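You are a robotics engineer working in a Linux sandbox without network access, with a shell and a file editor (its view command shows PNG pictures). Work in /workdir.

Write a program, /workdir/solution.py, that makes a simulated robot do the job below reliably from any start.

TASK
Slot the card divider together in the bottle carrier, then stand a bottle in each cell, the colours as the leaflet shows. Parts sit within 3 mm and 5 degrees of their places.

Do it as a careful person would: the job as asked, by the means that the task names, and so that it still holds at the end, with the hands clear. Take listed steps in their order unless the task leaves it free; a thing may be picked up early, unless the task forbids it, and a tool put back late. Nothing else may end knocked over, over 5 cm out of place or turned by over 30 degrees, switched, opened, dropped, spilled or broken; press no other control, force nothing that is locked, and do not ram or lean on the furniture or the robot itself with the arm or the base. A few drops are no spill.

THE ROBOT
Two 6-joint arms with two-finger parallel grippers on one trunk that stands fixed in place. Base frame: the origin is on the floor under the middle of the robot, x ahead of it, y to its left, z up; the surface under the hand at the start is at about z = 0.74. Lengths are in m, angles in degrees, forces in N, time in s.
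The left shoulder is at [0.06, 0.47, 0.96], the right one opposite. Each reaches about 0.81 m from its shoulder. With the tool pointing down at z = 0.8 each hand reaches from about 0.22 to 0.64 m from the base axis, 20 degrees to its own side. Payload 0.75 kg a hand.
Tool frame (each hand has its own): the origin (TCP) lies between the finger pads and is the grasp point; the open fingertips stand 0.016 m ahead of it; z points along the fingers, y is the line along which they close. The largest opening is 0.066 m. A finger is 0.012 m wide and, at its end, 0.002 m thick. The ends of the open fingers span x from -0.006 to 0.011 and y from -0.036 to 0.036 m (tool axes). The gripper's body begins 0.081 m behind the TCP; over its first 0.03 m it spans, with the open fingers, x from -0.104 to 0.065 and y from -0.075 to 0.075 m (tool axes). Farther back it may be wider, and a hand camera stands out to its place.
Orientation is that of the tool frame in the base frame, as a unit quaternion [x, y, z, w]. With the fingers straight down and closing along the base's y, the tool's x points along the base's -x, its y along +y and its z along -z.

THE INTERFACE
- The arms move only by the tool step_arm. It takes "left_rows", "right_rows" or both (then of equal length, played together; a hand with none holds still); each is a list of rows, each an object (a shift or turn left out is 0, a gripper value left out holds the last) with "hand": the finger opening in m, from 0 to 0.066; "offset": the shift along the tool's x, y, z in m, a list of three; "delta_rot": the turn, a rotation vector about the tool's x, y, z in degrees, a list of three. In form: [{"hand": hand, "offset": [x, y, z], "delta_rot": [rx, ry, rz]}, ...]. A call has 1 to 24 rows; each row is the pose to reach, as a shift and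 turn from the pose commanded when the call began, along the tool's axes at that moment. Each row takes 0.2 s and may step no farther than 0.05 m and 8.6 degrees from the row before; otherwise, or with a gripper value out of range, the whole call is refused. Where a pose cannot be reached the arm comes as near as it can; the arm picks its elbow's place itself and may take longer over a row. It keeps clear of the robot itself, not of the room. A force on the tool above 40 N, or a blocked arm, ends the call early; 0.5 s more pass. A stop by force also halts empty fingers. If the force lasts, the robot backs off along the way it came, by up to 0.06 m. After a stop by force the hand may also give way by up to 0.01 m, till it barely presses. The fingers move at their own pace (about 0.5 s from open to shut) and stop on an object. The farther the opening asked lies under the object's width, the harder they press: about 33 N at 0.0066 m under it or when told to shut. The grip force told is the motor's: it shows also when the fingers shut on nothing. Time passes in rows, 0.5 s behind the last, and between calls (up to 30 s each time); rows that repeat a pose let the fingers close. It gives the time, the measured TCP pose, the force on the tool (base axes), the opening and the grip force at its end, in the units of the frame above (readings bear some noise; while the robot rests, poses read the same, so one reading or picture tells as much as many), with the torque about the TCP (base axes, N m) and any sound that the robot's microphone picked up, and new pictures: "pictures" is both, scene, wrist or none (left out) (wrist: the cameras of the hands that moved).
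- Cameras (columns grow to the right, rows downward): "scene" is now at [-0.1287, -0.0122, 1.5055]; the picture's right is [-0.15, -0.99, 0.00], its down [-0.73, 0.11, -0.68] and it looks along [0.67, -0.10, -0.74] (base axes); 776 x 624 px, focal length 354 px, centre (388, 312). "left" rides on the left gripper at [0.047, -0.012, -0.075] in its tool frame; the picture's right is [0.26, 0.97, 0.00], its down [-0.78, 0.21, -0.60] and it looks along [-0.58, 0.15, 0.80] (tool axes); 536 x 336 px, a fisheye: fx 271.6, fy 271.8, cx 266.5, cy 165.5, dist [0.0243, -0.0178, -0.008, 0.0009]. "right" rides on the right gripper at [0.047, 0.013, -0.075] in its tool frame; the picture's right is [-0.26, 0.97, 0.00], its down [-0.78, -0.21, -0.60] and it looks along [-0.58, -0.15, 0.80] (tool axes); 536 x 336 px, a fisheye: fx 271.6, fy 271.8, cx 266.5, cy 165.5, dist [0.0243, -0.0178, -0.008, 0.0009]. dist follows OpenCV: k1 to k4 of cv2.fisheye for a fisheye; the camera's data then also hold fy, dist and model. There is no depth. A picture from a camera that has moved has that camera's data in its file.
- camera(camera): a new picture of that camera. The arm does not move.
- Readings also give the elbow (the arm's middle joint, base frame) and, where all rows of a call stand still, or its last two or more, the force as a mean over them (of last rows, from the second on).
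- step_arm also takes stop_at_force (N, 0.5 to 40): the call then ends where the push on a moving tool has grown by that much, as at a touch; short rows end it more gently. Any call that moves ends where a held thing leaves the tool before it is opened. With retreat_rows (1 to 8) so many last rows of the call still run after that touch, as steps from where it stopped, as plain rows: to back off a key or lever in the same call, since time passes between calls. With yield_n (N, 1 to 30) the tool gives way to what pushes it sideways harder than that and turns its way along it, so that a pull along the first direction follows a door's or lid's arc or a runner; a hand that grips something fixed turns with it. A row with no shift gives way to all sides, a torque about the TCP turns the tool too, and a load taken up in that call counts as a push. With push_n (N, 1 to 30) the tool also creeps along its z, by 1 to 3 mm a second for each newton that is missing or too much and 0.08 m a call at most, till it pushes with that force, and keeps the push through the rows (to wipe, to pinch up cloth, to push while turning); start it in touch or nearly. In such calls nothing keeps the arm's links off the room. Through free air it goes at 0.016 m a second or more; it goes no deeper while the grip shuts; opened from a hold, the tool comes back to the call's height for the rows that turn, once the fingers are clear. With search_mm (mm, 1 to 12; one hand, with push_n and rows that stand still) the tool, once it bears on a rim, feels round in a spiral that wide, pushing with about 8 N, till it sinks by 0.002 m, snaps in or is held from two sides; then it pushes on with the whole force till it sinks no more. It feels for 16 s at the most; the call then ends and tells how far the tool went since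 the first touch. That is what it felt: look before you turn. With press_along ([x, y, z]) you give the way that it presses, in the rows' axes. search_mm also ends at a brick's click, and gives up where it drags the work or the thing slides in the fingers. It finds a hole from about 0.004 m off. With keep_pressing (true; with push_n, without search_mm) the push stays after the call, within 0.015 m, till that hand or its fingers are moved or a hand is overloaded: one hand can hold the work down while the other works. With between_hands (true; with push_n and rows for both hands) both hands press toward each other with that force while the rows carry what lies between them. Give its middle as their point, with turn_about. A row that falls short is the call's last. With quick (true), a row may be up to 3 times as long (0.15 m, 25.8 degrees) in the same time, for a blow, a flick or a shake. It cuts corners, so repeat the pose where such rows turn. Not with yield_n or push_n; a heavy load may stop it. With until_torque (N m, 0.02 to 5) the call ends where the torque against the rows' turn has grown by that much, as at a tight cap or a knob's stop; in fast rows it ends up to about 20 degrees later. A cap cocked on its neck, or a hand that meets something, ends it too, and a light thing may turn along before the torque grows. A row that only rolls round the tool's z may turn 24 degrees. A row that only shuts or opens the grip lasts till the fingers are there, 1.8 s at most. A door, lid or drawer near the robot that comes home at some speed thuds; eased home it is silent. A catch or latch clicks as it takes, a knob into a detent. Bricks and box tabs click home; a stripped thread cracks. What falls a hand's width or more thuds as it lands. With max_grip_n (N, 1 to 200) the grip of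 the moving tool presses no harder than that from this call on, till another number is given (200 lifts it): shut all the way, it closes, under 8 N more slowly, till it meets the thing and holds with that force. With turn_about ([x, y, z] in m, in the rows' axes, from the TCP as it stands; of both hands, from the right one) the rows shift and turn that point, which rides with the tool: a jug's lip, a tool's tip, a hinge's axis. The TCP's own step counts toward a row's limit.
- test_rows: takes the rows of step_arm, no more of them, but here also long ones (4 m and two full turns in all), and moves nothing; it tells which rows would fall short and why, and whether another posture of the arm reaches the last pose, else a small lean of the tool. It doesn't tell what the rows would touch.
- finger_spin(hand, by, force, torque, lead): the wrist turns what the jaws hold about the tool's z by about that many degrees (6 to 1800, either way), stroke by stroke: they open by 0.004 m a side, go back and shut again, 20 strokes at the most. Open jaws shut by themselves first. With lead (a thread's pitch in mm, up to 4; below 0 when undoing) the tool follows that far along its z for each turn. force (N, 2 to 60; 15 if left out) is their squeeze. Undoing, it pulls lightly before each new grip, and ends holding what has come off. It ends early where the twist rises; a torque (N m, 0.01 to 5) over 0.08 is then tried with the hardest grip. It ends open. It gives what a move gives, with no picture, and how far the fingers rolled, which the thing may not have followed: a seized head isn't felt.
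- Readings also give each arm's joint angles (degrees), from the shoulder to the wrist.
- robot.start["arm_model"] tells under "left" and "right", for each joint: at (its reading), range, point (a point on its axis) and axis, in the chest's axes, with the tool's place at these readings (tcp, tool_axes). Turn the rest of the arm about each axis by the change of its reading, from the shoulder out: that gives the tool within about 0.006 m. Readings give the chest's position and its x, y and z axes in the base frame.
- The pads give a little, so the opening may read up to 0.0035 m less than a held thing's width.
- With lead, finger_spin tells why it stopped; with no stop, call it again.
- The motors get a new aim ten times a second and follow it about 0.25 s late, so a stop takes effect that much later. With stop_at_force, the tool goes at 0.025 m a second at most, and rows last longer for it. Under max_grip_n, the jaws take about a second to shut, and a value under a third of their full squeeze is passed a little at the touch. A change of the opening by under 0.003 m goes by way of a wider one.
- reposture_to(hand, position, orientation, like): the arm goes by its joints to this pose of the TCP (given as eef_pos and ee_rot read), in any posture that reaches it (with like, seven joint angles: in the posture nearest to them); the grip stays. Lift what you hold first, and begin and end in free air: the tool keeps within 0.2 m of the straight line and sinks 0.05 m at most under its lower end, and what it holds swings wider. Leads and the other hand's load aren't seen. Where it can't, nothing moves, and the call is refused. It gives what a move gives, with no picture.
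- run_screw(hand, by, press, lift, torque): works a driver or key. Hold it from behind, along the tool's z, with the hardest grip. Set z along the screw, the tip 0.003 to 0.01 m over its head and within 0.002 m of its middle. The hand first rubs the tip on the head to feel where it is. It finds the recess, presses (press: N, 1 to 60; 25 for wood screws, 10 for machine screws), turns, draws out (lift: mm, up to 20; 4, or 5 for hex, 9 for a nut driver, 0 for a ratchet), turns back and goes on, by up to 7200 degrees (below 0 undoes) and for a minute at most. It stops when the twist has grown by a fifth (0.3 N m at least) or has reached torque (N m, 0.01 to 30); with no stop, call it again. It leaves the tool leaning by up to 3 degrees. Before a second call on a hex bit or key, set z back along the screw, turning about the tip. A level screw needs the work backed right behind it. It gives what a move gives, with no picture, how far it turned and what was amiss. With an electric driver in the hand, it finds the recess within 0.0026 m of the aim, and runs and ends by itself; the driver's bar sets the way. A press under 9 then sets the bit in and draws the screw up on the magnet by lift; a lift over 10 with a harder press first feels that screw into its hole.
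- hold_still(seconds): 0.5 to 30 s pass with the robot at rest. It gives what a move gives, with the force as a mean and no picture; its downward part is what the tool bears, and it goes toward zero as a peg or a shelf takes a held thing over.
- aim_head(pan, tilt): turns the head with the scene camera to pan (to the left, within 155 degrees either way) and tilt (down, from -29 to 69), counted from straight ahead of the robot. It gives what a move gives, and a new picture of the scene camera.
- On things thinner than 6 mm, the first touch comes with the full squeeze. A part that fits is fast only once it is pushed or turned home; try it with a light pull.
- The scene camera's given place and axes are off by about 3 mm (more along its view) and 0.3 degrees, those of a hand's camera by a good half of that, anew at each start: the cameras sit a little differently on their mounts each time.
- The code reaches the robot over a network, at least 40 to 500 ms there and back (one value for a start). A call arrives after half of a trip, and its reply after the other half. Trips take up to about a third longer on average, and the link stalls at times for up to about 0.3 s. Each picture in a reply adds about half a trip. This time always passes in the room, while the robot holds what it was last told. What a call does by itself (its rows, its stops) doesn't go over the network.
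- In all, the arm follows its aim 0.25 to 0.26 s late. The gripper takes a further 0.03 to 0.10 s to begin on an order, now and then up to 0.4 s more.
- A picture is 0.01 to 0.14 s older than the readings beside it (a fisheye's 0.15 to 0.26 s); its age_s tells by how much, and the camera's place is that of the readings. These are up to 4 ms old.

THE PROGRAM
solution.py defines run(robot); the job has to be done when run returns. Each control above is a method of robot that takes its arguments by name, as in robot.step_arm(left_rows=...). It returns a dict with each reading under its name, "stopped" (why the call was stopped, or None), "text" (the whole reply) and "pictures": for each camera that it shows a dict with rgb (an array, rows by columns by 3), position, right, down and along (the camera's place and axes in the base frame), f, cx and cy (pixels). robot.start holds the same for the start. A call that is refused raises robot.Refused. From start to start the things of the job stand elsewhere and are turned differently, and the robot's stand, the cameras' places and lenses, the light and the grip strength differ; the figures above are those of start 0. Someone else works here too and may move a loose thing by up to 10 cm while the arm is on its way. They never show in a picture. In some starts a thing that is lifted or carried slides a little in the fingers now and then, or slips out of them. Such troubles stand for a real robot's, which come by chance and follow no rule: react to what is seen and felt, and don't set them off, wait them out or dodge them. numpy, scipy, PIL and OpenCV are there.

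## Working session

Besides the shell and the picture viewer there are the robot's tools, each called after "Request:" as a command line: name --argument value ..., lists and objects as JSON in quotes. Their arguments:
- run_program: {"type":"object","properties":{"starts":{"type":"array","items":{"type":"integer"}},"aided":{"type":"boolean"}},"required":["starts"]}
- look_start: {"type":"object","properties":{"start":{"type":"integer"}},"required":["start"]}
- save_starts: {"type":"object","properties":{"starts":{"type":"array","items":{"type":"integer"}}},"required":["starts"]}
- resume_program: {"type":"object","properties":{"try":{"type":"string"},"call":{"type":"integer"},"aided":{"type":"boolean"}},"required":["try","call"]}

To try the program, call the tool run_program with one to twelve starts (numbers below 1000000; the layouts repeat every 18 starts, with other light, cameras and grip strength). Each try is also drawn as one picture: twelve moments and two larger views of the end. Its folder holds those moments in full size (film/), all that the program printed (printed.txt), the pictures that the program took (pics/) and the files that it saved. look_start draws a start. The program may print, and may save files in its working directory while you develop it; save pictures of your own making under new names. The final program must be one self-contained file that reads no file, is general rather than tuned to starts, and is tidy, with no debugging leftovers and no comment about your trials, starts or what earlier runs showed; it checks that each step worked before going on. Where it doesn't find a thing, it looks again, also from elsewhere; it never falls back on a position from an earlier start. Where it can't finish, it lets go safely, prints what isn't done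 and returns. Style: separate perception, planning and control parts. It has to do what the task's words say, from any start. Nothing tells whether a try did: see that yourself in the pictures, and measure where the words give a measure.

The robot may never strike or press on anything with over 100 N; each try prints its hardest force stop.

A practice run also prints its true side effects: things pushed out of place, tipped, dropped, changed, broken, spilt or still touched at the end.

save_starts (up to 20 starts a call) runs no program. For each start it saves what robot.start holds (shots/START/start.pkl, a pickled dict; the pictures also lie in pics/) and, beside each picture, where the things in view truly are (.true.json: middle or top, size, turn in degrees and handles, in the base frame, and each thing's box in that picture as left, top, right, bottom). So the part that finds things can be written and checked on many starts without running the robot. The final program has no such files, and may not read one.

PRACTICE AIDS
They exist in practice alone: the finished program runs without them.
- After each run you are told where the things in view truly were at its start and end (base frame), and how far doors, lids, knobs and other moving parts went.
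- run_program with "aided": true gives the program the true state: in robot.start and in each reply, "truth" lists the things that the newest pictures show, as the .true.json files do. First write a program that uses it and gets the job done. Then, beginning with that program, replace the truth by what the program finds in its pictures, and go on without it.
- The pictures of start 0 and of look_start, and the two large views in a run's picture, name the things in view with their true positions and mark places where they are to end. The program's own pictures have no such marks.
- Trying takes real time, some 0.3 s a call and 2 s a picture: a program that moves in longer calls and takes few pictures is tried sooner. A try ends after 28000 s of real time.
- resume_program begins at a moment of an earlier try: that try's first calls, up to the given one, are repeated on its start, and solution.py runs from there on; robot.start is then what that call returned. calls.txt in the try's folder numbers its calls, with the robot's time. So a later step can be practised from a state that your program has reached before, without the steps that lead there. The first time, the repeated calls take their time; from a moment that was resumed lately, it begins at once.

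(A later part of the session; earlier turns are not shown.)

```bash
cd /workdir && cat src/a_geometry.py src/b_shapes.py src/c_fit.py
```

```text
"""Slot the card divider into the bottle carrier and fill its cells as the leaflet shows.

Parts: geometry (frames, sizes, the arms' kinematics), perception (contour fits, the survey of the table, the leaflet),
planning (clearance, grasps, paths) and control (arm motion, skills, the job).
Lengths are in metres, angles in radians; a pose is a 4 x 4 matrix, a twist is [shift, rotation vector].
"""
import itertools
from collections import Counter
from dataclasses import dataclass, replace

import cv2
import numpy as np
from scipy.ndimage import map_coordinates, maximum_filter
from scipy.spatial import KDTree
from scipy.spatial.transform import Rotation, Slerp

# ======================================================================================================================
# Geometry
# ======================================================================================================================

MM = 0.001
DEG = np.pi / 180
X, Y, Z = np.eye(3)
SIDES = ("left", "right")

TABLE = 0.74
# A thing's frame is at the middle of its foot, x along its length, z up.
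SIZE = {
    "carrier": np.array([0.205, 0.105, 0.055]),
    "mat": np.array([0.2596, 0.1596, 0.002]),
    "long": np.array([0.196, 0.003, 0.082]),
    "short": np.array([0.096, 0.003, 0.082]),
    "stand": np.array([0.040, 0.028, 0.018]),
    "bottle": np.array([0.042, 0.042, 0.138]),
    "leaflet": np.array([0.420, 0.002, 0.297]),
}
STRIPS = ("long", "short")
WALL = 0.004
FLOOR = 0.004
PITCH = 0.05
PLACE_TOLERANCE, LEAN_TOLERANCE = 3 * MM, 4 * DEG
STRIP_HEIGHT = SIZE["long"][2]
BOTTLE_RADIUS, BOTTLE_HEIGHT, CAP_RADIUS = 0.021, 0.138, 0.010
BOTTLE_WEIGHT = 1.1
BOTTLE_PROFILE = [(0.019, 0.0), (0.021, 0.002), (0.021, 0.088), (0.0165, 0.099), (0.008, 0.107)]


def unit(v):
    return v / (np.linalg.norm(v, axis=-1, keepdims=True) + 1e-12)


def rot(axis, angle):
    """Rotation matrix (or a stack of them) about a unit axis."""
    k = np.cross(np.eye(3), axis)
    angle = np.asarray(angle, float)[..., None, None]
    return np.eye(3) + np.sin(angle) * k + (1 - np.cos(angle)) * (k @ k)


def pose(position=(0, 0, 0), rotation=np.eye(3)):
    position = np.asarray(position, float)
    T = np.zeros(np.broadcast_shapes(position.shape[:-1], rotation.shape[:-2]) + (4, 4))
    T[..., :3, :3], T[..., :3, 3], T[..., 3, 3] = rotation, position, 1
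    return T


def on_table(x, y, yaw=0.0, height=0.0):
    return pose([x, y, TABLE + height], rot(Z, yaw))


def inverse(T):
    return np.linalg.inv(T)


def carry(T, points):
    """Points given in the frame T, in the frame that T is given in."""
    return np.asarray(points, float) @ T[:3, :3].T + T[:3, 3]


def shifted(T, shift):
    return pose(shift) @ T


def twisted(T, twist, pivot):
    """The pose turned about the pivot and shifted."""
    R = Rotation.from_rotvec(twist[3:]).as_matrix()
    return pose(pivot - R @ pivot + twist[:3], R) @ T


def twist_between(A, B, pivot):
    """The twist about the pivot that takes pose A to pose B."""
    D = B @ inverse(A)
    return np.r_[carry(D, pivot) - pivot, Rotation.from_matrix(D[:3, :3]).as_rotvec()]


def repivot(old, new):
    """Matrix that turns a twist about one pivot into the same motion about another."""
    M = np.eye(6)
    M[:3, 3:] = np.cross(np.asarray(new) - old, np.eye(3))
    return M


def line(A, B, steps):
    """Poses from A (left out) straight to B."""
    twist = twist_between(A, B, A[:3, 3])
    return np.array([twisted(A, twist * (k + 1) / steps, A[:3, 3]) for k in range(steps)])


def heading(v):
    return np.arctan2(v[..., 1], v[..., 0])


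def lean(T):
    return np.arccos(np.clip(T[2, 2], -1, 1))


def flat_distance(A, B):
    return np.linalg.norm(A[:2, 3] - B[:2, 3])


def tool_rotation(azimuth, tilt, roll=np.pi):
    """Fingers tilted from straight down toward the azimuth; at a roll of pi the hand's camera is on top."""
    return rot(Z, azimuth) @ rot(Y, np.pi - np.asarray(tilt)) @ rot(Z, roll)


HALF_TURN = pose(rotation=rot(Z, np.pi))


class Chain:
    """Kinematics of one arm, both as its motors read and as it truly stands.

    `errors` holds six joint offsets, six sags per N m of gravity torque, a shift of the whole arm, and the twist of
    the hand's camera on its mount. `slack` is what these left unexplained in the last picture.
    """

    UPPER_ARM = np.array([0.05955, 0.0, 0.3])
    FOREARM = 0.3
    HAND = 0.1997
    ERROR_SPREAD = np.r_[np.array([2, 1.5, 2, 3.5, 3, 4, 0.01, 0.1, 0.3, 0.3, 0.3, 0.3]) * DEG,
                         [8 * MM] * 3, [1.3 * MM] * 3, [0.2 * DEG] * 3]

    def __init__(self, side, start):
        model = start["arm_model"][side]
        limits = np.delete(model["range"], 2, axis=0) * DEG
        self.side = side
        self.signs = np.array([-1, 1, 1, -1, 1, -1]) if model["axis"][0][2] < 0 else np.ones(6)
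        self.low, self.high = limits.T
        self.shoulder = np.array(model["point"][1]) + np.round(start["chest position"], 3)
        self.errors = np.zeros(len(self.ERROR_SPREAD))
        self.slack = np.eye(4)

    def links(self, q):
        """Elbow, wrist and the rotations of the six links."""
        rotations = [rot(Z, q[..., 0])]
        for k, axis in enumerate((Y, Y, Z, Y, Z), 1):
            rotations.append(rotations[-1] @ rot(axis, q[..., k]))
        elbow = self.shoulder + rotations[1] @ self.UPPER_ARM
        return elbow, elbow + rotations[2][..., 2] * self.FOREARM, rotations

    def read_pose(self, q):
        _, wrist, rotations = self.links(q)
        return pose(wrist + rotations[5][..., 2] * self.HAND, rotations[5])

    def gravity(self, q, burden=0.0):
        """Torque about each joint of the arm's weight and of a weight in the fingers."""
        elbow, wrist, R = self.links(q)
        weights = [(1, 7.8, self.shoulder + R[1] @ [0.02, 0, 0.21]), (2, 2.9, elbow + R[2] @ [0, 0, 0.105]),
                   (3, 3.9, elbow + R[2] @ [0, 0, 0.25]), (4, 1.1, wrist + R[4] @ [0, 0, 0.047]),
                   (5, 5.9, wrist + R[5] @ [-0.024, 0, 0.11]), (5, burden, wrist + R[5] @ [0, 0, self.HAND])]
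        origins = [self.shoulder, self.shoulder, elbow, wrist, wrist, wrist]
        axes = [R[k][..., column] for k, column in enumerate((2, 1, 1, 2, 1, 2))]
        torque = np.zeros(q.shape)
        for joint, (link, weight, centre) in itertools.product(range(1, 6), weights):
            if link >= joint:
                arm, axis = centre - origins[joint], axes[joint]
                torque[..., joint] += weight * (arm[..., 0] * axis[..., 1] - arm[..., 1] * axis[..., 0])
        return torque

    def true_joints(self, q, errors=None):
        errors = self.errors if errors is None else errors
        return q + errors[..., :6] + errors[..., 6:12] * self.gravity(q)

    def modelled_pose(self, q, errors):
        return shifted(self.read_pose(self.true_joints(q, errors)), errors[..., 12:15])

    def true_pose(self, q):
        return self.modelled_pose(q, self.errors) @ self.slack

    def wrist_offset(self, T):
        """From the shoulder to the wrist for a true tool pose."""
        return T[..., :3, 3] - T[..., :3, 2] * self.HAND - self.errors[12:15] - self.shoulder

    def solve(self, T):
        """Joint readings at which the tool truly has the pose T (elbow up); NaN beyond reach."""
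        T = T @ inverse(self.slack)
        wrist = self.wrist_offset(T)
        span, upper = np.linalg.norm(wrist, axis=-1), np.linalg.norm(self.UPPER_ARM)
        crank = np.arctan2(self.UPPER_ARM[0], self.UPPER_ARM[2])
        with np.errstate(invalid="ignore"):
            elbow = np.arccos((span ** 2 - upper ** 2 - self.FOREARM ** 2) / (2 * upper * self.FOREARM)) + crank
            rise = np.arccos((span ** 2 + upper ** 2 - self.FOREARM ** 2) / (2 * upper * span))
        shoulder = np.arccos(wrist[..., 2] / span) - rise - crank
        M = np.swapaxes(rot(Z, heading(wrist)) @ rot(Y, shoulder + elbow), -1, -2) @ T[..., :3, :3]
        true = np.stack([heading(wrist), shoulder, elbow, np.arctan2(M[..., 1, 2], M[..., 0, 2]),
                         np.arccos(np.clip(M[..., 2, 2], -1, 1)), np.arctan2(M[..., 2, 1], -M[..., 2, 0])], -1)
        q = true - self.errors[:6]
        return q - self.errors[6:12] * self.gravity(q)

    def divide(self, stops, shift, turn):
        """Joint angles from the first stop (left out) through the others, no step moving the tool by more."""
        path = []
        for a, b in zip(stops, stops[1:]):
            steps, excess = 0, np.inf
            while excess > 1:
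                steps = max(steps + 1, int(steps * min(excess, 100)))
                q = np.linspace(a, b, steps + 1)
                T = self.read_pose(q)
                D = inverse(T[:-1]) @ T[1:]
                excess = max(np.linalg.norm(D[:, :3, 3], axis=1).max() / shift, np.abs(b - a).max() / steps / 2 / turn,
                             Rotation.from_matrix(D[:, :3, :3]).magnitude().max() / turn)
            path.extend(q[1:])

    def jacobian(self, q):
        """Twist of the tool about its TCP for each joint."""
        elbow, wrist, R = self.links(q)
        tcp = wrist + R[5][:, 2] * self.HAND
        axes = np.array([R[k][:, column] for k, column in enumerate((2, 1, 1, 2, 1, 2))])
        origins = np.array([self.shoulder, self.shoulder, elbow, wrist, wrist, wrist])
        return np.c_[np.cross(axes, tcp - origins), axes].T

    def joints_from(self, reply):
        """Joint angles that best agree with both the rounded joint readings and the read tool pose."""
        q = np.delete(reply[self.side + "_joint angles"], 2) * DEG * self.signs
        read = pose(reply[self.side + "_eef_pos"], Rotation.from_quat(reply[self.side + "_ee_rot"]).as_matrix())
        weight = 1 / np.r_[[0.2 * MM] * 3, [0.05 * DEG] * 3]
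        rows = np.r_[self.jacobian(q) * weight[:, None], np.eye(6) / (0.035 * DEG)]
        gap = twist_between(self.read_pose(q), read, read[:3, 3]) * weight
        return q + np.linalg.lstsq(rows, np.r_[gap, np.zeros(6)], rcond=None)[0]


@dataclass(eq=False)
class Thing:
    kind: str
    pose: np.ndarray
    colour: str = ""

    @property
    def name(self):
        return f"{self.colour} {self.kind}{' strip' * (self.kind in STRIPS)}".strip()

    @property
    def top(self):
        return carry(self.pose, Z * SIZE[self.kind][2])

    def solids(self):
        """Blocks that make up the thing: (pose of the middle, half sizes, rounding of the upright edges)."""
        x, y, z = SIZE[self.kind] / 2
        if self.kind == "carrier":
            blocks = [([s * (x - WALL / 2), 0, z], [WALL / 2, y, z], 0) for s in (-1, 1)]
            blocks += [([0, s * (y - WALL / 2), z], [x, WALL / 2, z], 0) for s in (-1, 1)]
        elif self.kind == "bottle":
            blocks = [([0, 0, 0.05], [x, y, 0.05], x), ([0, 0, z], [CAP_RADIUS, CAP_RADIUS, z], CAP_RADIUS)]
        else:
            blocks = [([0, 0, z], [x, y, z], 0)]
        return [(self.pose @ pose(middle), np.array(half), rounding) for middle, half, rounding in blocks]


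def mirrored(rows, axis):
    """The rows together with their mirror images."""
    rows = np.array(rows, float)
    return np.r_[rows, rows * np.where(np.arange(rows.shape[1]) == axis, -1, 1)]


# Balls (x, y, z, radius) in the tool frame that cover one shut finger and the rest of the hand.
FINGER_BALLS = mirrored([[3, 1, 12, 3.5], [5, 3, 3, 5], [8, 6, -8, 7], [11, 9, -20, 9], [14, 12, -34, 12],
                         [17, 15, -52, 16], [17, 20, -72, 18]], 0) * MM
HAND_BALLS = np.r_[mirrored(mirrored([[14, 20, -93, 22], [14, 57, -93, 22]], 0), 1),
                   [[-85, 0, -113, 30], [-45, 0, -105, 22], [52, 0, -88, 22], [0, 0, -130, 36], [0, 0, -165, 36]]] * MM


def hand_balls(opening):
    return np.r_[mirrored(FINGER_BALLS + [0, opening / 2, 0, 0], 1), HAND_BALLS]


def load_balls(kind, in_hand):
    """Balls that cover a thing which has the given pose in the tool frame."""
    if kind == "bottle":
        centres, radius = np.outer([0.018, 0.04, 0.062, 0.084], Z), BOTTLE_RADIUS + 2 * MM
    else:
        length, radius = SIZE[kind][0], 0.012
        along = np.linspace(0.008 - length / 2, length / 2 - 0.008, round(length / 0.02))
        centres = [[x, 0, z] for x in along for z in (0.008, 0.04, 0.074)]
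    return np.c_[carry(in_hand, centres), np.full(len(centres), radius)]


def arm_balls(chain, q, tool_balls):
    """Centres (for one posture or many) and radii of the tool's balls and of those along the arm's links."""
    elbow, wrist, R = chain.links(chain.true_joints(q))
    tcp = wrist + R[5][..., 2] * chain.HAND
    tool = tcp[..., None, :] + tool_balls[:, :3] @ np.swapaxes(R[5], -1, -2)
    share = np.linspace(0, 1, 7)[:-1, None]
    links = [a[..., None, :] + share * (b - a)[..., None, :] for a, b in ((wrist, elbow), (elbow, chain.shoulder))]
    return np.concatenate([tool, *links], -2) + chain.errors[12:15], np.r_[tool_balls[:, 3], np.full(12, 0.042)]


# ======================================================================================================================
# Perception: pictures and outlines
# ======================================================================================================================

COLOURS = ("clear", "green", "amber", "blue")
# Colour weights under which the inside of an outline reads higher than its outside.
TINTS = {"bright": (0.25, 0.25, 0.25), "dark": (-0.25, -0.25, -0.25), "brown": (0.8, 0.0, -0.8),
         "green": (-0.6, 1.0, -0.4), "amber": (0.9, -0.5, -0.4), "blue": (-0.5, -0.4, 0.9),
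         "green cap": (-2.0, 1.8, 0.2), "amber cap": (1.8, -3.0, 1.2), "blue cap": (-0.7, -0.9, 1.6)}
# Clear glass has no tint, but the thick foot of a bottle shows as a dark line.
CHANNELS = [*TINTS, "dark line"]
CONTRAST = 0.07
EDGE_NOISE = 1.5
LEAST_SUPPORT = 0.5
WORK_AREA = np.array([[0.16, -0.72], [0.84, 0.6]])
# The leaflet leans back, and its view of the filled carrier from above is at its lower right.
LEAFLET_LEAN, PLAN_MIDDLE, PLAN_PITCH = 30 * DEG, np.array([0.128, 0, 0.065]), 0.033
# Two convex pieces that cover one shut finger, in the tool frame.
FINGER_HULLS = [np.array(corners) * MM for corners in (
    [[-4, 1, 18], [6, 0, 18], [-18, 4, -42], [18, 4, -50], [-22, 30, -46], [22, 26, -46]],
    [[-19, 4, -38], [-22, 7, -78], [-20, 36, -50], [27, 10, -48], [23, 28, -50], [27, 6, -58], [31, 26, -58],
     [30, 7, -82], [14, 28, -76]])]


def frame_of(picture):
    u, _, v = np.linalg.svd(np.c_[picture["right"], picture["down"], picture["along"]])
    return pose(picture["position"], u @ v)


class Lens:
    """Projection of one camera; a hand's camera also knows its mount, and so what the fingers hide."""

    def __init__(self, picture, mount=None):
        self.shape = picture["rgb"].shape[:2]
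        self.focal = np.array([picture["f"], picture.get("fy", picture["f"])])
        self.centre = np.array([picture["cx"], picture["cy"]])
        self.fisheye = picture.get("dist")
        self.mount = mount
        self.masks = {}

    def project(self, points):
< truncated lines 347-428 >
...eturn np.array([[x, y, z], [-x, y, z], [-x, -y, z], [x, -y, z]])


def ring(radius, z):
    return rot(Z, np.arange(48) * np.pi / 24) @ [radius, 0, z]


BOTTLE_BODY = np.concatenate([ring(radius, height) for radius, height in BOTTLE_PROFILE])


def patches(thing):
    """Convex patches of the thing, the top one first: corners in its own frame, tint, and the heights between which
    their outline counts."""
    x, y, z = SIZE[thing.kind] * [0.5, 0.5, 1]
    block, anywhere = np.r_[rectangle(x, y, z), rectangle(x, y, 0)], (-np.inf, np.inf)
    if thing.kind == "mat":
        return [(block, "dark", anywhere)]
    if thing.kind == "leaflet":
        plan = PLAN_MIDDLE + rectangle(0.068, 0.035, 0)[:, [0, 2, 1]]
        return [(block, "bright", anywhere), (plan, "dark", anywhere)]
    if thing.kind == "carrier":
        return [(rectangle(x, y, z), "bright", anywhere), (rectangle(x - WALL, y - WALL, z), "dark", anywhere)]
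    if thing.kind in STRIPS:
        return [(rectangle(x, y, z), "bright", anywhere), (block, "brown", (-np.inf, z - MM))]
    foot = (BOTTLE_BODY, "dark line", (-np.inf, 5 * MM))
    if thing.colour == "clear":
        return [(ring(CAP_RADIUS, z), "bright", anywhere), foot]
    return [(ring(CAP_RADIUS, z), thing.colour + " cap", anywhere),
            (BOTTLE_BODY, thing.colour, (6 * MM, BOTTLE_PROFILE[-2][1])), foot]


def contour(corners, eye, spacing):
    """Points and tangents along the outline of the corners as the eye sees it, clockwise and an angle apart."""
    ahead = unit(unit(corners - eye).mean(0))
    right = unit(np.cross(ahead, X if abs(ahead[0]) < 0.8 else Y))
    local = (corners - eye) @ np.c_[right, np.cross(ahead, right), ahead]
    flat = local[:, :2] / np.maximum(local[:, 2:], 1e-3)
    loop = corners[cv2.convexHull(np.float32(flat * 1000), returnPoints=False).ravel()]
    sides = np.roll(loop, -1, 0) - loop
    ends = np.cumsum(np.linalg.norm(unit(loop + sides - eye) - unit(loop - eye), axis=1))
    count = max(int(ends[-1] / spacing), 10)
    place = np.interp((np.arange(count) + 0.5) / count * ends[-1], np.r_[0, ends], np.arange(len(loop) + 1))
    side = np.minimum(place.astype(int), len(loop) - 1)
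    return loop[side] + sides[side] * (place - side)[:, None], unit(sides[side])


class Outline:
    """The visible edge points of a thing in a view, and how they move with a twist of the thing about the pivot."""

    SPACING = 4.0

    def __init__(self, view, thing, others, pivot):
        self.view, self.thing = view, thing
        eye = carry(inverse(thing.pose), view.eye)
        parts = []
        for patch, (corners, tint, (low, high)) in enumerate(patches(thing)):
            points, tangents = contour(corners, eye, self.SPACING / view.lens.focal[0])
            labels = np.tile([min(patch, 1), CHANNELS.index(tint)], (len(points), 1))
            part = np.c_[carry(thing.pose, points), tangents @ thing.pose[:3, :3].T, labels]
            parts.append(part[(points[:, 2] > low) & (points[:, 2] < high)])
        # From above, a bottle hides its own foot.
        table = np.concatenate(parts[:-1] if thing.kind == "bottle" and unit(eye)[2] > 0.95 else parts)
        table = table[view.sees(table[:, :3], [other for other in others if other is not thing])]
        table = table[~(at_pixels(view.glare, view.project(table[:, :3])) & (table[:, 7] <= CHANNELS.index("dark")))]
        points, tangents = table[:, :3], table[:, 3:6]
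        self.patch, self.tint = table[:, 6:].T.astype(int)
        self.pixels = view.project(points)
        slope = np.stack([view.project(points + 1e-5 * axis) - self.pixels for axis in (X, Y, Z)], -1) / 1e-5
        self.normals = unit(np.einsum("nij,nj->ni", slope, tangents))[:, ::-1] * [1, -1]
        self.motion = np.concatenate([slope, np.cross((points - pivot)[:, None], slope)], -1)

    def edges(self, reach):
        """For each point the offset along its normal to the best edge within reach, and that edge's strength."""
        steps = np.arange(-2 * reach - 3, 2 * reach + 4) / 2
        pixels = self.pixels[:, None] + steps[:, None] * self.normals[:, None]
        where = [np.broadcast_to(self.tint[:, None], pixels.shape[:2]), pixels[..., 1], pixels[..., 0]]
        profile = map_coordinates(self.view.channels, where, order=1, mode="nearest")
        drop = (profile[:, :-4] - profile[:, 4:]) / CONTRAST
        before, here, after, steps = drop[:, :-2], drop[:, 1:-1], drop[:, 2:], steps[3:-3]
        strength = np.where((here >= before) & (here > after), np.maximum(here, 0), 0)
        best = (np.arange(len(drop)), (np.tanh(strength / 2) / (1 + (steps / reach) ** 2)).argmax(1))
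        between = (before - after)[best] / np.minimum((before - 2 * here + after)[best], -1e-6) / 4
        return steps[best[1]] + np.clip(between, -0.5, 0.5), np.clip(1.5 * strength[best] - 0.5, 0, 1)

    def match(self, twists, stride):
        """How much of the outline lies on edges after each of the twists, roughly."""
        image, part = self.view.channels, slice(None, None, stride)
        pixels = np.float32(self.pixels[part]) + np.tensordot(np.float32(twists), np.float32(self.motion[part]), (1, 2))
        levels = []
        for side in (-2, 2):
            spot = (pixels + np.float32(side * self.normals[part] + 0.5)).astype(np.int32)
            levels.append(image[self.tint[part], spot[..., 1].clip(0, image.shape[1] - 1),
                                spot[..., 0].clip(0, image.shape[2] - 1)])
        return np.tanh((levels[0] - levels[1]) / (3 * CONTRAST)).sum(1)

    def hits(self):
        """For each point, whether it lies on an edge."""
        offsets, strength = self.edges(2)
        return (np.abs(offsets) < 1.3) * strength


def coarse_search(outlines, motions):
    """The values of unit normal unknowns that best lay the outlines on edges; motions map them to twists."""
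    slopes = np.concatenate([outline.motion @ motion for outline, motion in zip(outlines, motions)])
    _, travel, axes = np.linalg.svd(slopes.reshape(-1, slopes.shape[-1]) / np.sqrt(len(slopes)), full_matrices=False)
    stride, random = len(slopes) // 140 + 1, np.random.default_rng(0)

    def merit(values):
        flat = values.reshape(-1, len(travel))
        match = sum(outline.match(flat @ motion.T, stride) for outline, motion in zip(outlines, motions))
        return (match - 0.5 * (flat ** 2).sum(1)).reshape(values.shape[:-1])

    count = int(np.clip(30 * np.prod(np.maximum(travel / 1.5, 1)), 200, 40000))
    values = 1.2 * random.normal(size=(count, len(travel)))
    values = values[np.argsort(-merit(values))[:8 + count // 800]]
    for pixels in (3, 3, 2, 2, 1, 1, 0.5):
        steps = random.normal(size=(len(values), 40, len(travel))) / np.sqrt(4 + 2 * (travel / pixels) ** 2) @ axes
        steps[:, 0] = 0
        merits = merit(values[:, None] + steps)
        values = values + steps[np.arange(len(values)), merits.argmax(1)]
    return values[merits.max(1).argmax()]


@dataclass(eq=False)
class Play:
    """How some things or views may be off together: the columns of spread are twists about the pivot, one sigma each.

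    A fit leaves here what the pictures told about them, as an information matrix over those columns.
    """
    members: list
    spread: np.ndarray
    pivot: np.ndarray
    information: np.ndarray = None


def play_in(frame, members, shift, turn):
    """Play along and about the axes of a frame."""
    sigma = np.r_[shift, turn]
    return Play(members, (np.kron(np.eye(2), frame[:3, :3]) * sigma)[:, sigma > 0], frame[:3, 3])


def sliding(thing, shift, turn=0.0, riders=()):
    """Play of a thing on the table."""
    return play_in(pose(thing.pose[:3, 3]), [thing, *riders], [shift, shift, 0], [0, 0, turn])


def fit(views, things, plays, others=()):
    """Move things and views within their play till the things' outlines lie on the pictures' edges."""
    pivot, hiders = things[0].top, list({*things, *others})
    ends = np.cumsum([play.spread.shape[1] for play in plays])
    columns = [slice(end - play.spread.shape[1], end) for play, end in zip(plays, ends)]
    motion = {node: np.zeros((6, ends[-1])) for node in [*views, *hiders, *(m for p in plays for m in p.members)]}
    for play, span in zip(plays, columns):
        for member in play.members:
            motion[member][:, span] = repivot(play.pivot, pivot) @ play.spread
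    pairs = [(view, thing, motion[thing] - motion[view]) for view in views for thing in things]
    pairs = [pair for pair in pairs if pair[2].any()]
    values = np.zeros(ends[-1])

    def advance(step):
        values[:] += step
        for play, span in zip(plays, columns):
            for member in play.members:
                member.pose = twisted(member.pose, play.spread @ step[span], play.pivot)

    for span in columns:
        own = [(Outline(view, thing, hiders, pivot), relative[:, span]) for view, thing, relative in pairs
               if relative[:, span].any() and not relative[:, span.stop:].any()]
        if sum(len(outline.pixels) for outline, _ in own) >= 10:
            advance(np.eye(len(values))[:, span] @ coarse_search(*zip(*own)))
    for reach in (5, 3, 2, 2):
        outlines = [Outline(view, thing, hiders, pivot) for view, thing, _ in pairs]
        rows = np.concatenate([np.einsum("ni,nij->nj", outline.normals, outline.motion) @ pair[2]
                               for outline, pair in zip(outlines, pairs)])
        offsets, strength = np.concatenate([outline.edges(reach) for outline in outlines], axis=1)
        step = np.zeros(len(values))
        for _ in range(5):
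            weights = strength / (1 + ((offsets - rows @ step) / (0.4 * reach)) ** 2) / EDGE_NOISE ** 2
            normal = rows.T @ (rows * weights[:, None]) + np.eye(len(values))
            step = np.linalg.solve(normal, rows.T @ (weights * offsets) - values)
        advance(step)
    for play, span in zip(plays, columns):
        play.information = inverse(inverse(normal)[span, span]) - np.eye(span.stop - span.start)


def support(views, thing, others=(), patch=None):
    """The share of the thing's visible outline that lies on edges; little that is visible counts against it."""
    outlines = [Outline(view, thing, others, thing.top) for view in views]
    hits = np.concatenate([outline.hits()[(outline.patch == patch) | (patch is None)] for outline in outlines])
    return hits.sum() / (len(hits) + 2)


def is_there(views, thing, others):
    """Whether the views show the thing where its pose says; of a bottle, the cap or the glass will do."""
    return any(support(views, thing, others, patch) > LEAST_SUPPORT
               for patch in ((0, 1) if thing.kind == "bottle" else (None,)))


def locate(views, things, plays, others, sought):
    """Fit, if need be once more with wider play. Whether the sought things were found; if not, nothing is moved."""
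    before = {member: member.pose for play in plays for member in play.members}
    for widening in (1, 3):
        for play in plays:
            play.spread = play.spread * widening
        fit(views, things, plays, others)
        if all(is_there(views, thing, others) for thing in sought):
            return True
        for member, T in before.items():
            member.pose = T
    return False


def find_swing(views, bottle, others):
    """If the glass of a held bottle is in sight but not where it is thought to be, try how far it has swung."""
    def glass_hits(thing):
        outlines = [Outline(view, thing, others, thing.top) for view in views]
        return np.concatenate([outline.hits()[outline.patch == 1] for outline in outlines])

    hits = glass_hits(bottle)
    if len(hits) < 6 or hits.mean() > 0.6:
        return
    best, start = 1.15 * hits.sum() + 1, replace(bottle)
    swings = np.mgrid[-20:21:4, -20:21:4, 0:1].reshape(3, -1).T * DEG
    for swing in swings[np.linalg.norm(swings, axis=1) < 21 * DEG]:
        swung = replace(start, pose=twisted(start.pose, np.r_[0, 0, 0, swing], start.top))
        fit(views, [swung], [play_in(pose(swung.top), [swung], [0.7 * MM] * 3, np.array([1.3, 1.3, 0]) * DEG)], others)
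        hits = glass_hits(swung)
        merit = hits.sum() - np.linalg.norm(swung.pose[:3, 2] - start.pose[:3, 2]) / (5 * DEG)
        if merit > best and hits.sum() > LEAST_SUPPORT * len(hits):
            best, bottle.pose = merit, swung.pose


class Calibration:
    """Learns an arm's errors from pictures in which its camera's pose was found."""

    SCATTER = np.diag(np.r_[[0.8 * MM] * 3, [0.15 * DEG] * 3] ** 2)

    def __init__(self, chain, q, picture):
        self.chain = chain
        self.given_mount = inverse(chain.read_pose(q)) @ frame_of(picture)
        self.lens = Lens(picture, self.given_mount)
        self.covariance = np.diag(chain.ERROR_SPREAD ** 2)
        self.sightings = []

    def mount(self, errors):
        return self.given_mount @ pose(errors[..., 15:18], Rotation.from_rotvec(errors[..., 18:21]).as_matrix())

    def camera_pose(self, q, errors):
        return self.chain.modelled_pose(q, errors) @ self.mount(errors)

    def slopes(self, q, pivot):
        """The camera's pose, and its twist about the pivot for each error."""
        errors = self.chain.errors
        T = self.camera_pose(q, errors)
        D = self.camera_pose(q, errors + 1e-6 * np.eye(len(errors))) @ inverse(T) - np.eye(4)
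        return T, np.c_[D[:, :3] @ np.r_[pivot, 1], D[:, 2, 1], D[:, 0, 2], D[:, 1, 0]].T / 1e-6

    def play(self, q, members):
        pivot = self.chain.true_pose(q)[:3, 3]
        slopes = self.slopes(q, pivot)[1]
        return Play(members, np.linalg.cholesky(slopes @ self.covariance @ slopes.T + self.SCATTER), pivot)

    def learn(self, q, expected, seen, play):
        """Add a sighting and estimate the errors anew from all of them."""
        unspread = inverse(play.spread)
        values = unspread @ twist_between(expected, seen, play.pivot)
        information = unspread.T @ play.information @ unspread
        damping = inverse(np.eye(6) + information @ self.SCATTER)
        self.sightings.append((q, seen, play.pivot, damping @ information, damping @ unspread.T @ values))
        for _ in range(2):
            normal = np.diag(self.chain.ERROR_SPREAD ** -2.0)
            pull = -normal @ self.chain.errors
            for joints, camera, pivot, weight, held_back in self.sightings:
                T, slopes = self.slopes(joints, pivot)
                normal += slopes.T @ weight @ slopes
                pull += slopes.T @ (weight @ twist_between(T, camera, pivot) + held_back)
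            self.covariance = inverse(normal)
            self.chain.errors += self.covariance @ pull
        self.lens.mount, self.lens.masks = self.mount(self.chain.errors), {}

    def pin(self, q, seen):
        """Make the arm's pose agree with where its camera was seen to be."""
        self.chain.slack = inverse(self.chain.modelled_pose(q, self.chain.errors)) @ seen @ inverse(
            self.mount(self.chain.errors))
```

```bash
cd /workdir && cat src/d_survey.py
```

```text
# ======================================================================================================================
# Perception: finding the things and reading the leaflet
# ======================================================================================================================

GRID = 0.002
LEAST_LIKENESS = {"bottle": 0.5, "long": 0.62, "short": 0.62}


def colour_votes(views, points, others):
    """How many sightings of the points show each of the bottles' colours."""
    seen = np.concatenate([np.zeros((0, 3))] + [at_pixels(view.colours, view.project(points[view.sees(points, others)]))
                                                for view in views])
    tinge = seen @ np.transpose([TINTS[colour] for colour in COLOURS[1:]]) / (seen.mean(1, keepdims=True) + 0.05)
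    return np.bincount(np.c_[np.full(len(seen), 0.25), tinge].argmax(1), minlength=len(COLOURS))


def cap_colour(views, bottle, others):
    """The colour of the cap's top and side. Since glare whitens a cap, white counts for less."""
    points = np.r_[ring(CAP_RADIUS / 2, BOTTLE_HEIGHT), ring(CAP_RADIUS / 2, BOTTLE_HEIGHT - 0.012)]
    votes = colour_votes(views, carry(bottle.pose, points), [other for other in others if other is not bottle])
    return COLOURS[(votes * [0.3, 1, 1, 1]).argmax()] if votes.any() else None


class Level:
    """The edges of several views laid on one level plane, in which the tops of standing things are matched."""

    def __init__(self, views, height, others):
        axes = [np.arange(low, high, GRID) for low, high in WORK_AREA.T]
        self.spots = np.stack(np.broadcast_arrays(axes[0][:, None], axes[1], height), -1)
        self.layers = []
        for view in views:
            sparse = self.spots[1::3, 1::3]
            seen = view.sees(sparse.reshape(-1, 3), others).reshape(sparse.shape[:2])
            seen = cv2.resize(np.float32(seen), self.spots.shape[1::-1])
            self.layers.append((view, np.float32(view.project(self.spots)), seen))

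    def matches(self, model, turns, count):
        """Copies of the model where its top fits best, tried at so many turns within a half turn."""
        corners, tint, _ = patches(model)[0]
        slopes, cover = 0, 0
        for view, pixels, seen in self.layers:
            slope = np.array(np.gradient(cv2.remap(view.channels[CHANNELS.index(tint)], pixels, None, cv2.INTER_LINEAR)))
            slopes, cover = slopes + seen * slope / (np.hypot(*slope) + CONTRAST), cover + seen
        points, tangents = contour(corners, 10 * Z, 0.05 * GRID)
        if model.kind == "carrier":
            inner = contour(patches(model)[1][0], 10 * Z, 0.05 * GRID)
            points, tangents = np.r_[points, inner[0]], np.r_[tangents, -inner[1]]
        yaws, scores = np.arange(turns) * np.pi / turns, []
        for turn in rot(Z, yaws):
            cells, inward = np.rint(points @ turn.T / GRID).astype(int)[:, :2], np.cross(tangents, Z) @ turn.T
            half = np.abs(cells).max(0)
            kernels = np.zeros((*(2 * half + 1), 3), np.float32)
            np.add.at(kernels, tuple((cells + half).T), (inward + Z) / len(points))
            along_x, along_y, seen = (cv2.filter2D(image, -1, kernels[..., k], borderType=cv2.BORDER_CONSTANT)
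                                      for k, image in enumerate((*slopes, cover)))
            scores.append((along_x + along_y) / (seen + 0.5))
        best = np.max(scores, axis=0)
        peaks = np.argwhere(best == maximum_filter(best, 15))
        return [replace(model, pose=on_table(*self.spots[i, j, :2], yaws[np.argmax([s[i, j] for s in scores])],
                                             model.pose[2, 3] - TABLE))
                for i, j in peaks[np.argsort(-best[tuple(peaks.T)])[:count]]]


def nearest_views(views, spots, others, count=4):
    """The views that show one of the spots, as far as they are among the nearest."""
    spots = np.atleast_2d(spots)
    showing = [view for view in views if view.sees(spots, others).any()]
    return sorted(showing, key=lambda view: np.linalg.norm(view.eye - spots.mean(0)))[:count]


def likeness(views, thing, others):
    """How well the views agree that the thing is where its pose says, from 0 to 1."""
    if thing.kind == "bottle" and cap_colour(views, thing, others) != thing.colour:
        return 0.0
    if thing.colour == "clear":
        return support(views, thing, others)
    return (support(views, thing, others, 0) + support(views, thing, others, 1)) / 2


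def refined(views, thing, others):
    """A copy of the thing, fitted to the views where it stands."""
    twin = replace(thing)
    fit(views, [twin], [sliding(twin, 3 * MM, 2 * DEG * (twin.kind != "bottle"))], others)
    return twin


def confirm(views, scene, candidates, others):
    """The candidates that both the hands' views and the scene view bear out, fitted, the best founded first."""
    rated = []
    for thing in candidates:
        ridge = thing.top + np.outer([-0.4, 0, 0.4], thing.pose[:3, 0]) * SIZE[thing.kind][0] * (thing.kind in STRIPS)
        near = nearest_views(views, ridge, others)
        if not near:
            continue
        thing = refined(near, thing, others)
        rating = likeness(near, thing, others)
        if scene.sees(ridge, others).any():
            rating = (rating + likeness([scene], refined([scene], thing, others), others)) / 2
        else:
            rating *= 0.8 * (len(near) > 1)
        rated.append(((rating - LEAST_LIKENESS[thing.kind]) * SIZE[thing.kind][0], thing))
    return [thing for merit, thing in sorted(rated, key=lambda pair: -pair[0]) if merit > 0]


def apart(candidates, distance):
    """The candidates without those that stand within the distance of an earlier one."""
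    kept = []
    for thing in candidates:
        if all(flat_distance(thing.pose, other.pose) > distance for other in kept):
            kept.append(thing)
    return kept


def find_carrier(views):
    """The carrier, its x axis toward the robot's right, or None."""
    model = Thing("carrier", on_table(0, 0, height=SIZE["mat"][2]))
    carrier = max((refined(views, guess, []) for guess in Level(views, model.top[2], []).matches(model, 60, 4)),
                  key=lambda guess: likeness(views, guess, []))
    if carrier.pose[1, 0] > 0:
        carrier.pose = carrier.pose @ HALF_TURN
    return carrier if likeness(views, carrier, []) > LEAST_SUPPORT else None


def find_mat(views, carrier):
    mat = Thing("mat", shifted(carrier.pose, -Z * SIZE["mat"][2]))
    fit(views, [mat], [sliding(mat, 0.015, 4 * DEG)], [carrier])
    return mat if support(views, mat, [carrier]) > 0.5 else None


def has_room(thing, others):
    """Whether the thing could be where its pose says without reaching into one of the others."""
    balls = load_balls(thing.kind, thing.pose)
    solid = [other for other in others if other.kind not in ("mat", "stand")]
    return Room(solid, level=0).clearance(np.r_[balls[:, :3], [thing.top]], np.r_[balls[:, 3], 0.01] - 8 * MM) > 0


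def find_standing(views, scene, wanted, others):
    """The parts that stand on the table; of strips no more than `wanted` counts of each kind."""
    level = Level(views, TABLE + STRIP_HEIGHT, others)
    strips = [strip for kind, turns in (("long", 60), ("short", 36)) if wanted[kind]
              for strip in level.matches(Thing(kind, on_table(0, 0)), turns, 7 + 3 * wanted[kind])]
    found = []
    for strip in confirm(views, scene, [strip for strip in strips if has_room(strip, others)], others):
        if has_room(strip, found) and [other.kind for other in found].count(strip.kind) < wanted[strip.kind]:
            found.append(strip)
    level = Level(views, TABLE + BOTTLE_HEIGHT, others + found)
    for colour in reversed(COLOURS):
        bottles = level.matches(Thing("bottle", on_table(0, 0), colour), 1, 10)
        bottles = [bottle for bottle in bottles if has_room(bottle, others + found) and not overlaps(bottle, others)]
        found += apart(confirm(views, scene, bottles, others + found), 0.04)
    return found


def overlaps(thing, others):
    """Whether the middle of the thing lies in or right beside the ground plan of another."""
    middle = carry(thing.pose, Z * SIZE[thing.kind][2] / 2)
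    return any((np.abs(carry(inverse(other.pose), middle)[:2]) < SIZE[other.kind][:2] / 2 + 0.01).all()
               for other in others if other.kind not in ("mat", "stand"))


def find_leaflet(views):
    guesses = [Thing("leaflet", on_table(x, y, -np.pi / 2, 0.008) @ pose(rotation=rot(X, -LEAFLET_LEAN)))
               for x in (0.62, 0.72, 0.82) for y in (-0.24, -0.08, 0.08, 0.24)]
    for shift, turn, kept in ((0.045, 8 * DEG, 3), (0.01, 3 * DEG, 1)):
        for leaflet in guesses:
            fit(views, [leaflet], [sliding(leaflet, shift, turn)])
        guesses = sorted(guesses, key=lambda leaflet: -likeness(views, leaflet, []))[:kept]
    return guesses[0] if likeness(views, guesses[0], []) > 0.5 else None


def read_leaflet(views, leaflet, others):
    """The colours of the cells, the front row first and each from the left; None unless all are plain to see."""
    views, colours = nearest_views(views, carry(leaflet.pose, PLAN_MIDDLE), others), []
    if not views or not locate(views, [leaflet], [sliding(leaflet, 5 * MM, DEG)], others, [leaflet]):
        return None
    for row, column in itertools.product((-0.5, 0.5), (-1.5, -0.5, 0.5, 1.5)):
        disc = PLAN_MIDDLE + (X * column + Z * row) * PLAN_PITCH + ring(0.27 * PLAN_PITCH, 0)[:, [0, 2, 1]]
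        votes = colour_votes(views, carry(leaflet.pose, disc), others)
        if votes.max() < max(40, 0.7 * votes.sum()):
            return None
        colours.append(COLOURS[votes.argmax()])
    return colours


def looks_bare(view, spot, others):
    """Whether the view shows nothing but the table round the spot."""
    points = carry(spot, np.r_[ring(0.015, 0)[::3], ring(0.03, 0)[::2], ring(0.045, 0)])
    seen = at_pixels(view.colours, view.project(points[view.sees(points, others)]))
    return len(seen) > 0.6 * len(points) and np.abs(seen - 1).max() < 0.3


@dataclass(eq=False)
class Place:
    """Where a part belongs, in the carrier's frame, and the part that sits there."""
    name: str
    kind: str
    offset: np.ndarray
    colour: str = ""
    part: Thing = None

    def takes(self, thing):
        return (thing.kind, thing.colour) == (self.kind, self.colour)


class Table:
    """What is known of the things on the table. The places are listed in the order of work."""

    def __init__(self):
        self.carrier = self.mat = self.leaflet = None
        self.stands, self.loose = [], []
        self.cells = [Place(f"{row} cell {column + 1}", "bottle", pose([(column - 1.5) * PITCH, y * PITCH, FLOOR]))
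                      for row, y in (("front", -0.5), ("back", 0.5)) for column in range(4)]
        self.places = [Place("long grooves", "long", pose(FLOOR * Z))]
        self.places += [Place(f"{name} slot", "short", pose([x * PITCH, 0, FLOOR], rot(Z, np.pi / 2)))
                        for name, x in (("middle", 0), ("right", 1), ("left", -1))]
        self.places += [self.cells[k] for k in (5, 6, 4, 7, 1, 2, 0, 3)]

    @property
    def seated(self):
        return [place.part for place in self.places if place.part]

    @property
    def open_places(self):
        return [place for place in self.places if not place.part]

    def things(self, *without):
        known = [self.carrier, self.mat, self.leaflet, *self.stands, *self.seated, *self.loose]
        return [thing for thing in known if thing and thing not in without]

    def in_carrier(self, offset):
        return self.carrier.pose @ offset

    def carrier_play(self, shift=2 * MM, turn=0.7 * DEG):
        return sliding(self.carrier, shift, turn, self.seated)

    @property
    def landmarks(self):
        return [thing for thing in (self.carrier, self.mat) if thing]

    def misfit(self, part, place):
        """How far the part's middle is from where it belongs."""
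        middle = Z * SIZE[part.kind][2] / 2
        return np.linalg.norm(carry(part.pose, middle) - carry(self.in_carrier(place.offset), middle))

    def sits_right(self, part, place, tolerance=PLACE_TOLERANCE):
        return self.misfit(part, place) <= tolerance and lean(part.pose) <= LEAN_TOLERANCE

    def find_fixtures(self, views):
        """Find the carrier, or follow it with what is in it, and the leaflet. Whether both were seen."""
        self.leaflet = self.leaflet or find_leaflet(views)
        if self.carrier:
            seen = locate(views, [self.carrier, *self.seated], [self.carrier_play(0.015, 4 * DEG)], self.things(),
                          [self.carrier])
        else:
            seen = self.carrier = find_carrier(views)
            self.mat = self.carrier and find_mat(views, self.carrier)
        return bool(seen and self.leaflet)

    def take_stock(self, views, scene):
        """Replace what is known of the loose parts by what the views show, and read the leaflet if that is due."""
        self.loose = []
        parts = self.parts_in_open_places(views, scene)
        wanted = Counter(place.kind for place in self.open_places) - Counter(part.kind for part in parts)
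        parts += find_standing(views, scene, wanted, self.things() + parts)
        if not self.cells[0].colour:
            colours = read_leaflet(views, self.leaflet, self.things(self.leaflet) + parts)
            for cell, colour in zip(self.cells, colours or []):
                cell.colour = colour
        for part in parts:
            places = [place for place in self.open_places if place.takes(part) and self.sits_right(part, place)]
            if places:
                places[0].part = part
            elif any(place.takes(part) for place in self.lacking()):
                self.loose.append(part)
        self.stands = apart(self.stands + [Thing("stand", part.pose) for part in self.loose
                                           if part.kind in STRIPS and not overlaps(part, [self.carrier])], 0.02)

    def parts_in_open_places(self, views, scene):
        """The parts that stand in the carrier without being known to."""
        first, candidates = self.open_places[0], []
        for place in self.open_places if first.kind == "bottle" else [first]:
            part = Thing(place.kind, self.in_carrier(place.offset))
            if part.kind == "bottle":
                part.colour = cap_colour(nearest_views(views, part.top, self.things()), part, self.things()) or "clear"
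            candidates.append(part)
        return confirm(views, scene, candidates, self.things())

    def lacking(self):
        """The open places for which no loose part is known."""
        places = self.open_places
        for part in self.loose:
            places = [place for place in places if place is not next((p for p in places if p.takes(part)), None)]
        return places
```

```bash
cd /workdir && sed -n 40,130p src/c_fit.py
```

```text
        self.mount = mount
        self.masks = {}

    def project(self, points):
        """Pixels of points given in the camera's frame."""
        radius = np.linalg.norm(points[..., :2], axis=-1, keepdims=True) + 1e-12
        angle = np.minimum(np.arctan2(radius, points[..., 2:]), 1.4)
        if self.fisheye is None:
            out = np.tan(angle)
        else:
            out = angle * np.polyval(np.r_[self.fisheye[::-1], 1], angle ** 2)
        return self.centre + self.focal * points[..., :2] * out / radius

    def mask(self, opening):
        """The pixels that show the room."""
        key = round(opening / MM)
        if key not in self.masks:
            mask = np.ones(self.shape, np.uint8)
            if self.mount is not None:
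                pixels = np.moveaxis(np.indices(self.shape)[::-1], 0, -1)
                mask[np.linalg.norm((pixels - self.centre) / self.focal, axis=-1) > 1.03] = 0
                for corners, side in itertools.product(FINGER_HULLS, (-1, 1)):
                    corners = carry(inverse(self.mount), (corners + Y * opening / 2) * [1, side, 1])
                    points = np.linspace(corners[:, None], corners[None], 8).reshape(-1, 3)
                    cv2.fillConvexPoly(mask, cv2.convexHull(self.project(points).astype(np.int32)), 0)
            self.masks[key] = cv2.erode(mask, np.ones((9, 9)), borderValue=0).astype(bool)
        return self.masks[key]

    def shows(self, pixels, opening):
        return at_pixels(self.mask(opening), pixels)


def at_pixels(image, pixels):
    """Values of the nearest pixels; the picture's border stands for all that lies beyond it."""
    columns = np.clip(pixels[..., 0] + 0.5, 0, image.shape[1] - 1).astype(np.intp)
    return image[np.clip(pixels[..., 1] + 0.5, 0, image.shape[0] - 1).astype(np.intp), columns]


def hidden(eye, points, things, balls=None):
    """Which points are hidden from the eye by the things or the balls."""
    rays = points - eye
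    blocked = np.zeros(len(points), bool)
    for T, half, _ in (solid for thing in things for solid in thing.solids()):
        origin, way = (eye - T[:3, 3]) @ T[:3, :3], rays @ T[:3, :3] + 1e-12
        near, far = ((s * np.sign(way) * half - origin) / way for s in (-1, 1))
        blocked |= (near.max(1) < np.minimum(far.min(1), 0.99)) & (far.min(1) > 0)
    if balls is not None:
        centres, length = balls[0] - eye, np.linalg.norm(rays, axis=1, keepdims=True)
        along = unit(rays) @ centres.T
        miss = (centres ** 2).sum(1) - along ** 2
        blocked |= ((along > 0) & (along < length) & (miss < balls[1] ** 2)).any(1)
    return blocked


class View:
    """A picture with its camera's pose, the balls of the arms in it, and colours relative to the table's."""

    def __init__(self, rgb, lens, camera_pose, things, balls, opening=0.0):
        self.lens, self.pose, self.balls, self.opening = lens, camera_pose, balls, opening
        # What is nearly white in the picture may be far brighter; where all is white, no edge can be seen.
        whiteness = np.maximum(rgb.min(2, keepdims=True) - 235.0, 0)
        self.glare = cv2.erode(np.uint8(whiteness > 8), np.ones((3, 3))).astype(bool)
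        rgb = rgb + 1.5 * whiteness
        spots = np.mgrid[0.2:0.8:0.01, -0.6:0.6:0.01, TABLE:TABLE + 1].reshape(3, -1).T
        pixels = self.project(spots[self.sees(spots, things)])
        table = np.median(at_pixels(rgb, pixels) if len(pixels) else rgb.reshape(-1, 3), axis=0)
        self.colours = cv2.GaussianBlur((rgb / np.maximum(table, 10)).astype(np.float32), (0, 0), 0.6)
        lines = cv2.morphologyEx(np.log(self.colours.mean(2) + 0.12), cv2.MORPH_BLACKHAT,
                                 cv2.getStructuringElement(cv2.MORPH_ELLIPSE, (7, 7)))
        self.channels = np.array([*(self.colours @ np.float32(tint) for tint in TINTS.values()), 0.7 * lines])

    @property
    def eye(self):
        return self.pose[:3, 3]

    def project(self, points):
        return self.lens.project((points - self.eye) @ self.pose[:3, :3])

    def sees(self, points, others):
        seen = self.lens.shows(self.project(points), self.opening)
        seen[seen] = ~hidden(self.eye, points[seen], others, self.balls)
        return seen


def rectangle(x, y, z):
    return np.array([[x, y, z], [-x, y, z], [-x, -y, z], [x, -y, z]])


def ring(radius, z):
    return rot(Z, np.arange(48) * np.pi / 24) @ [radius, 0, z]
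```

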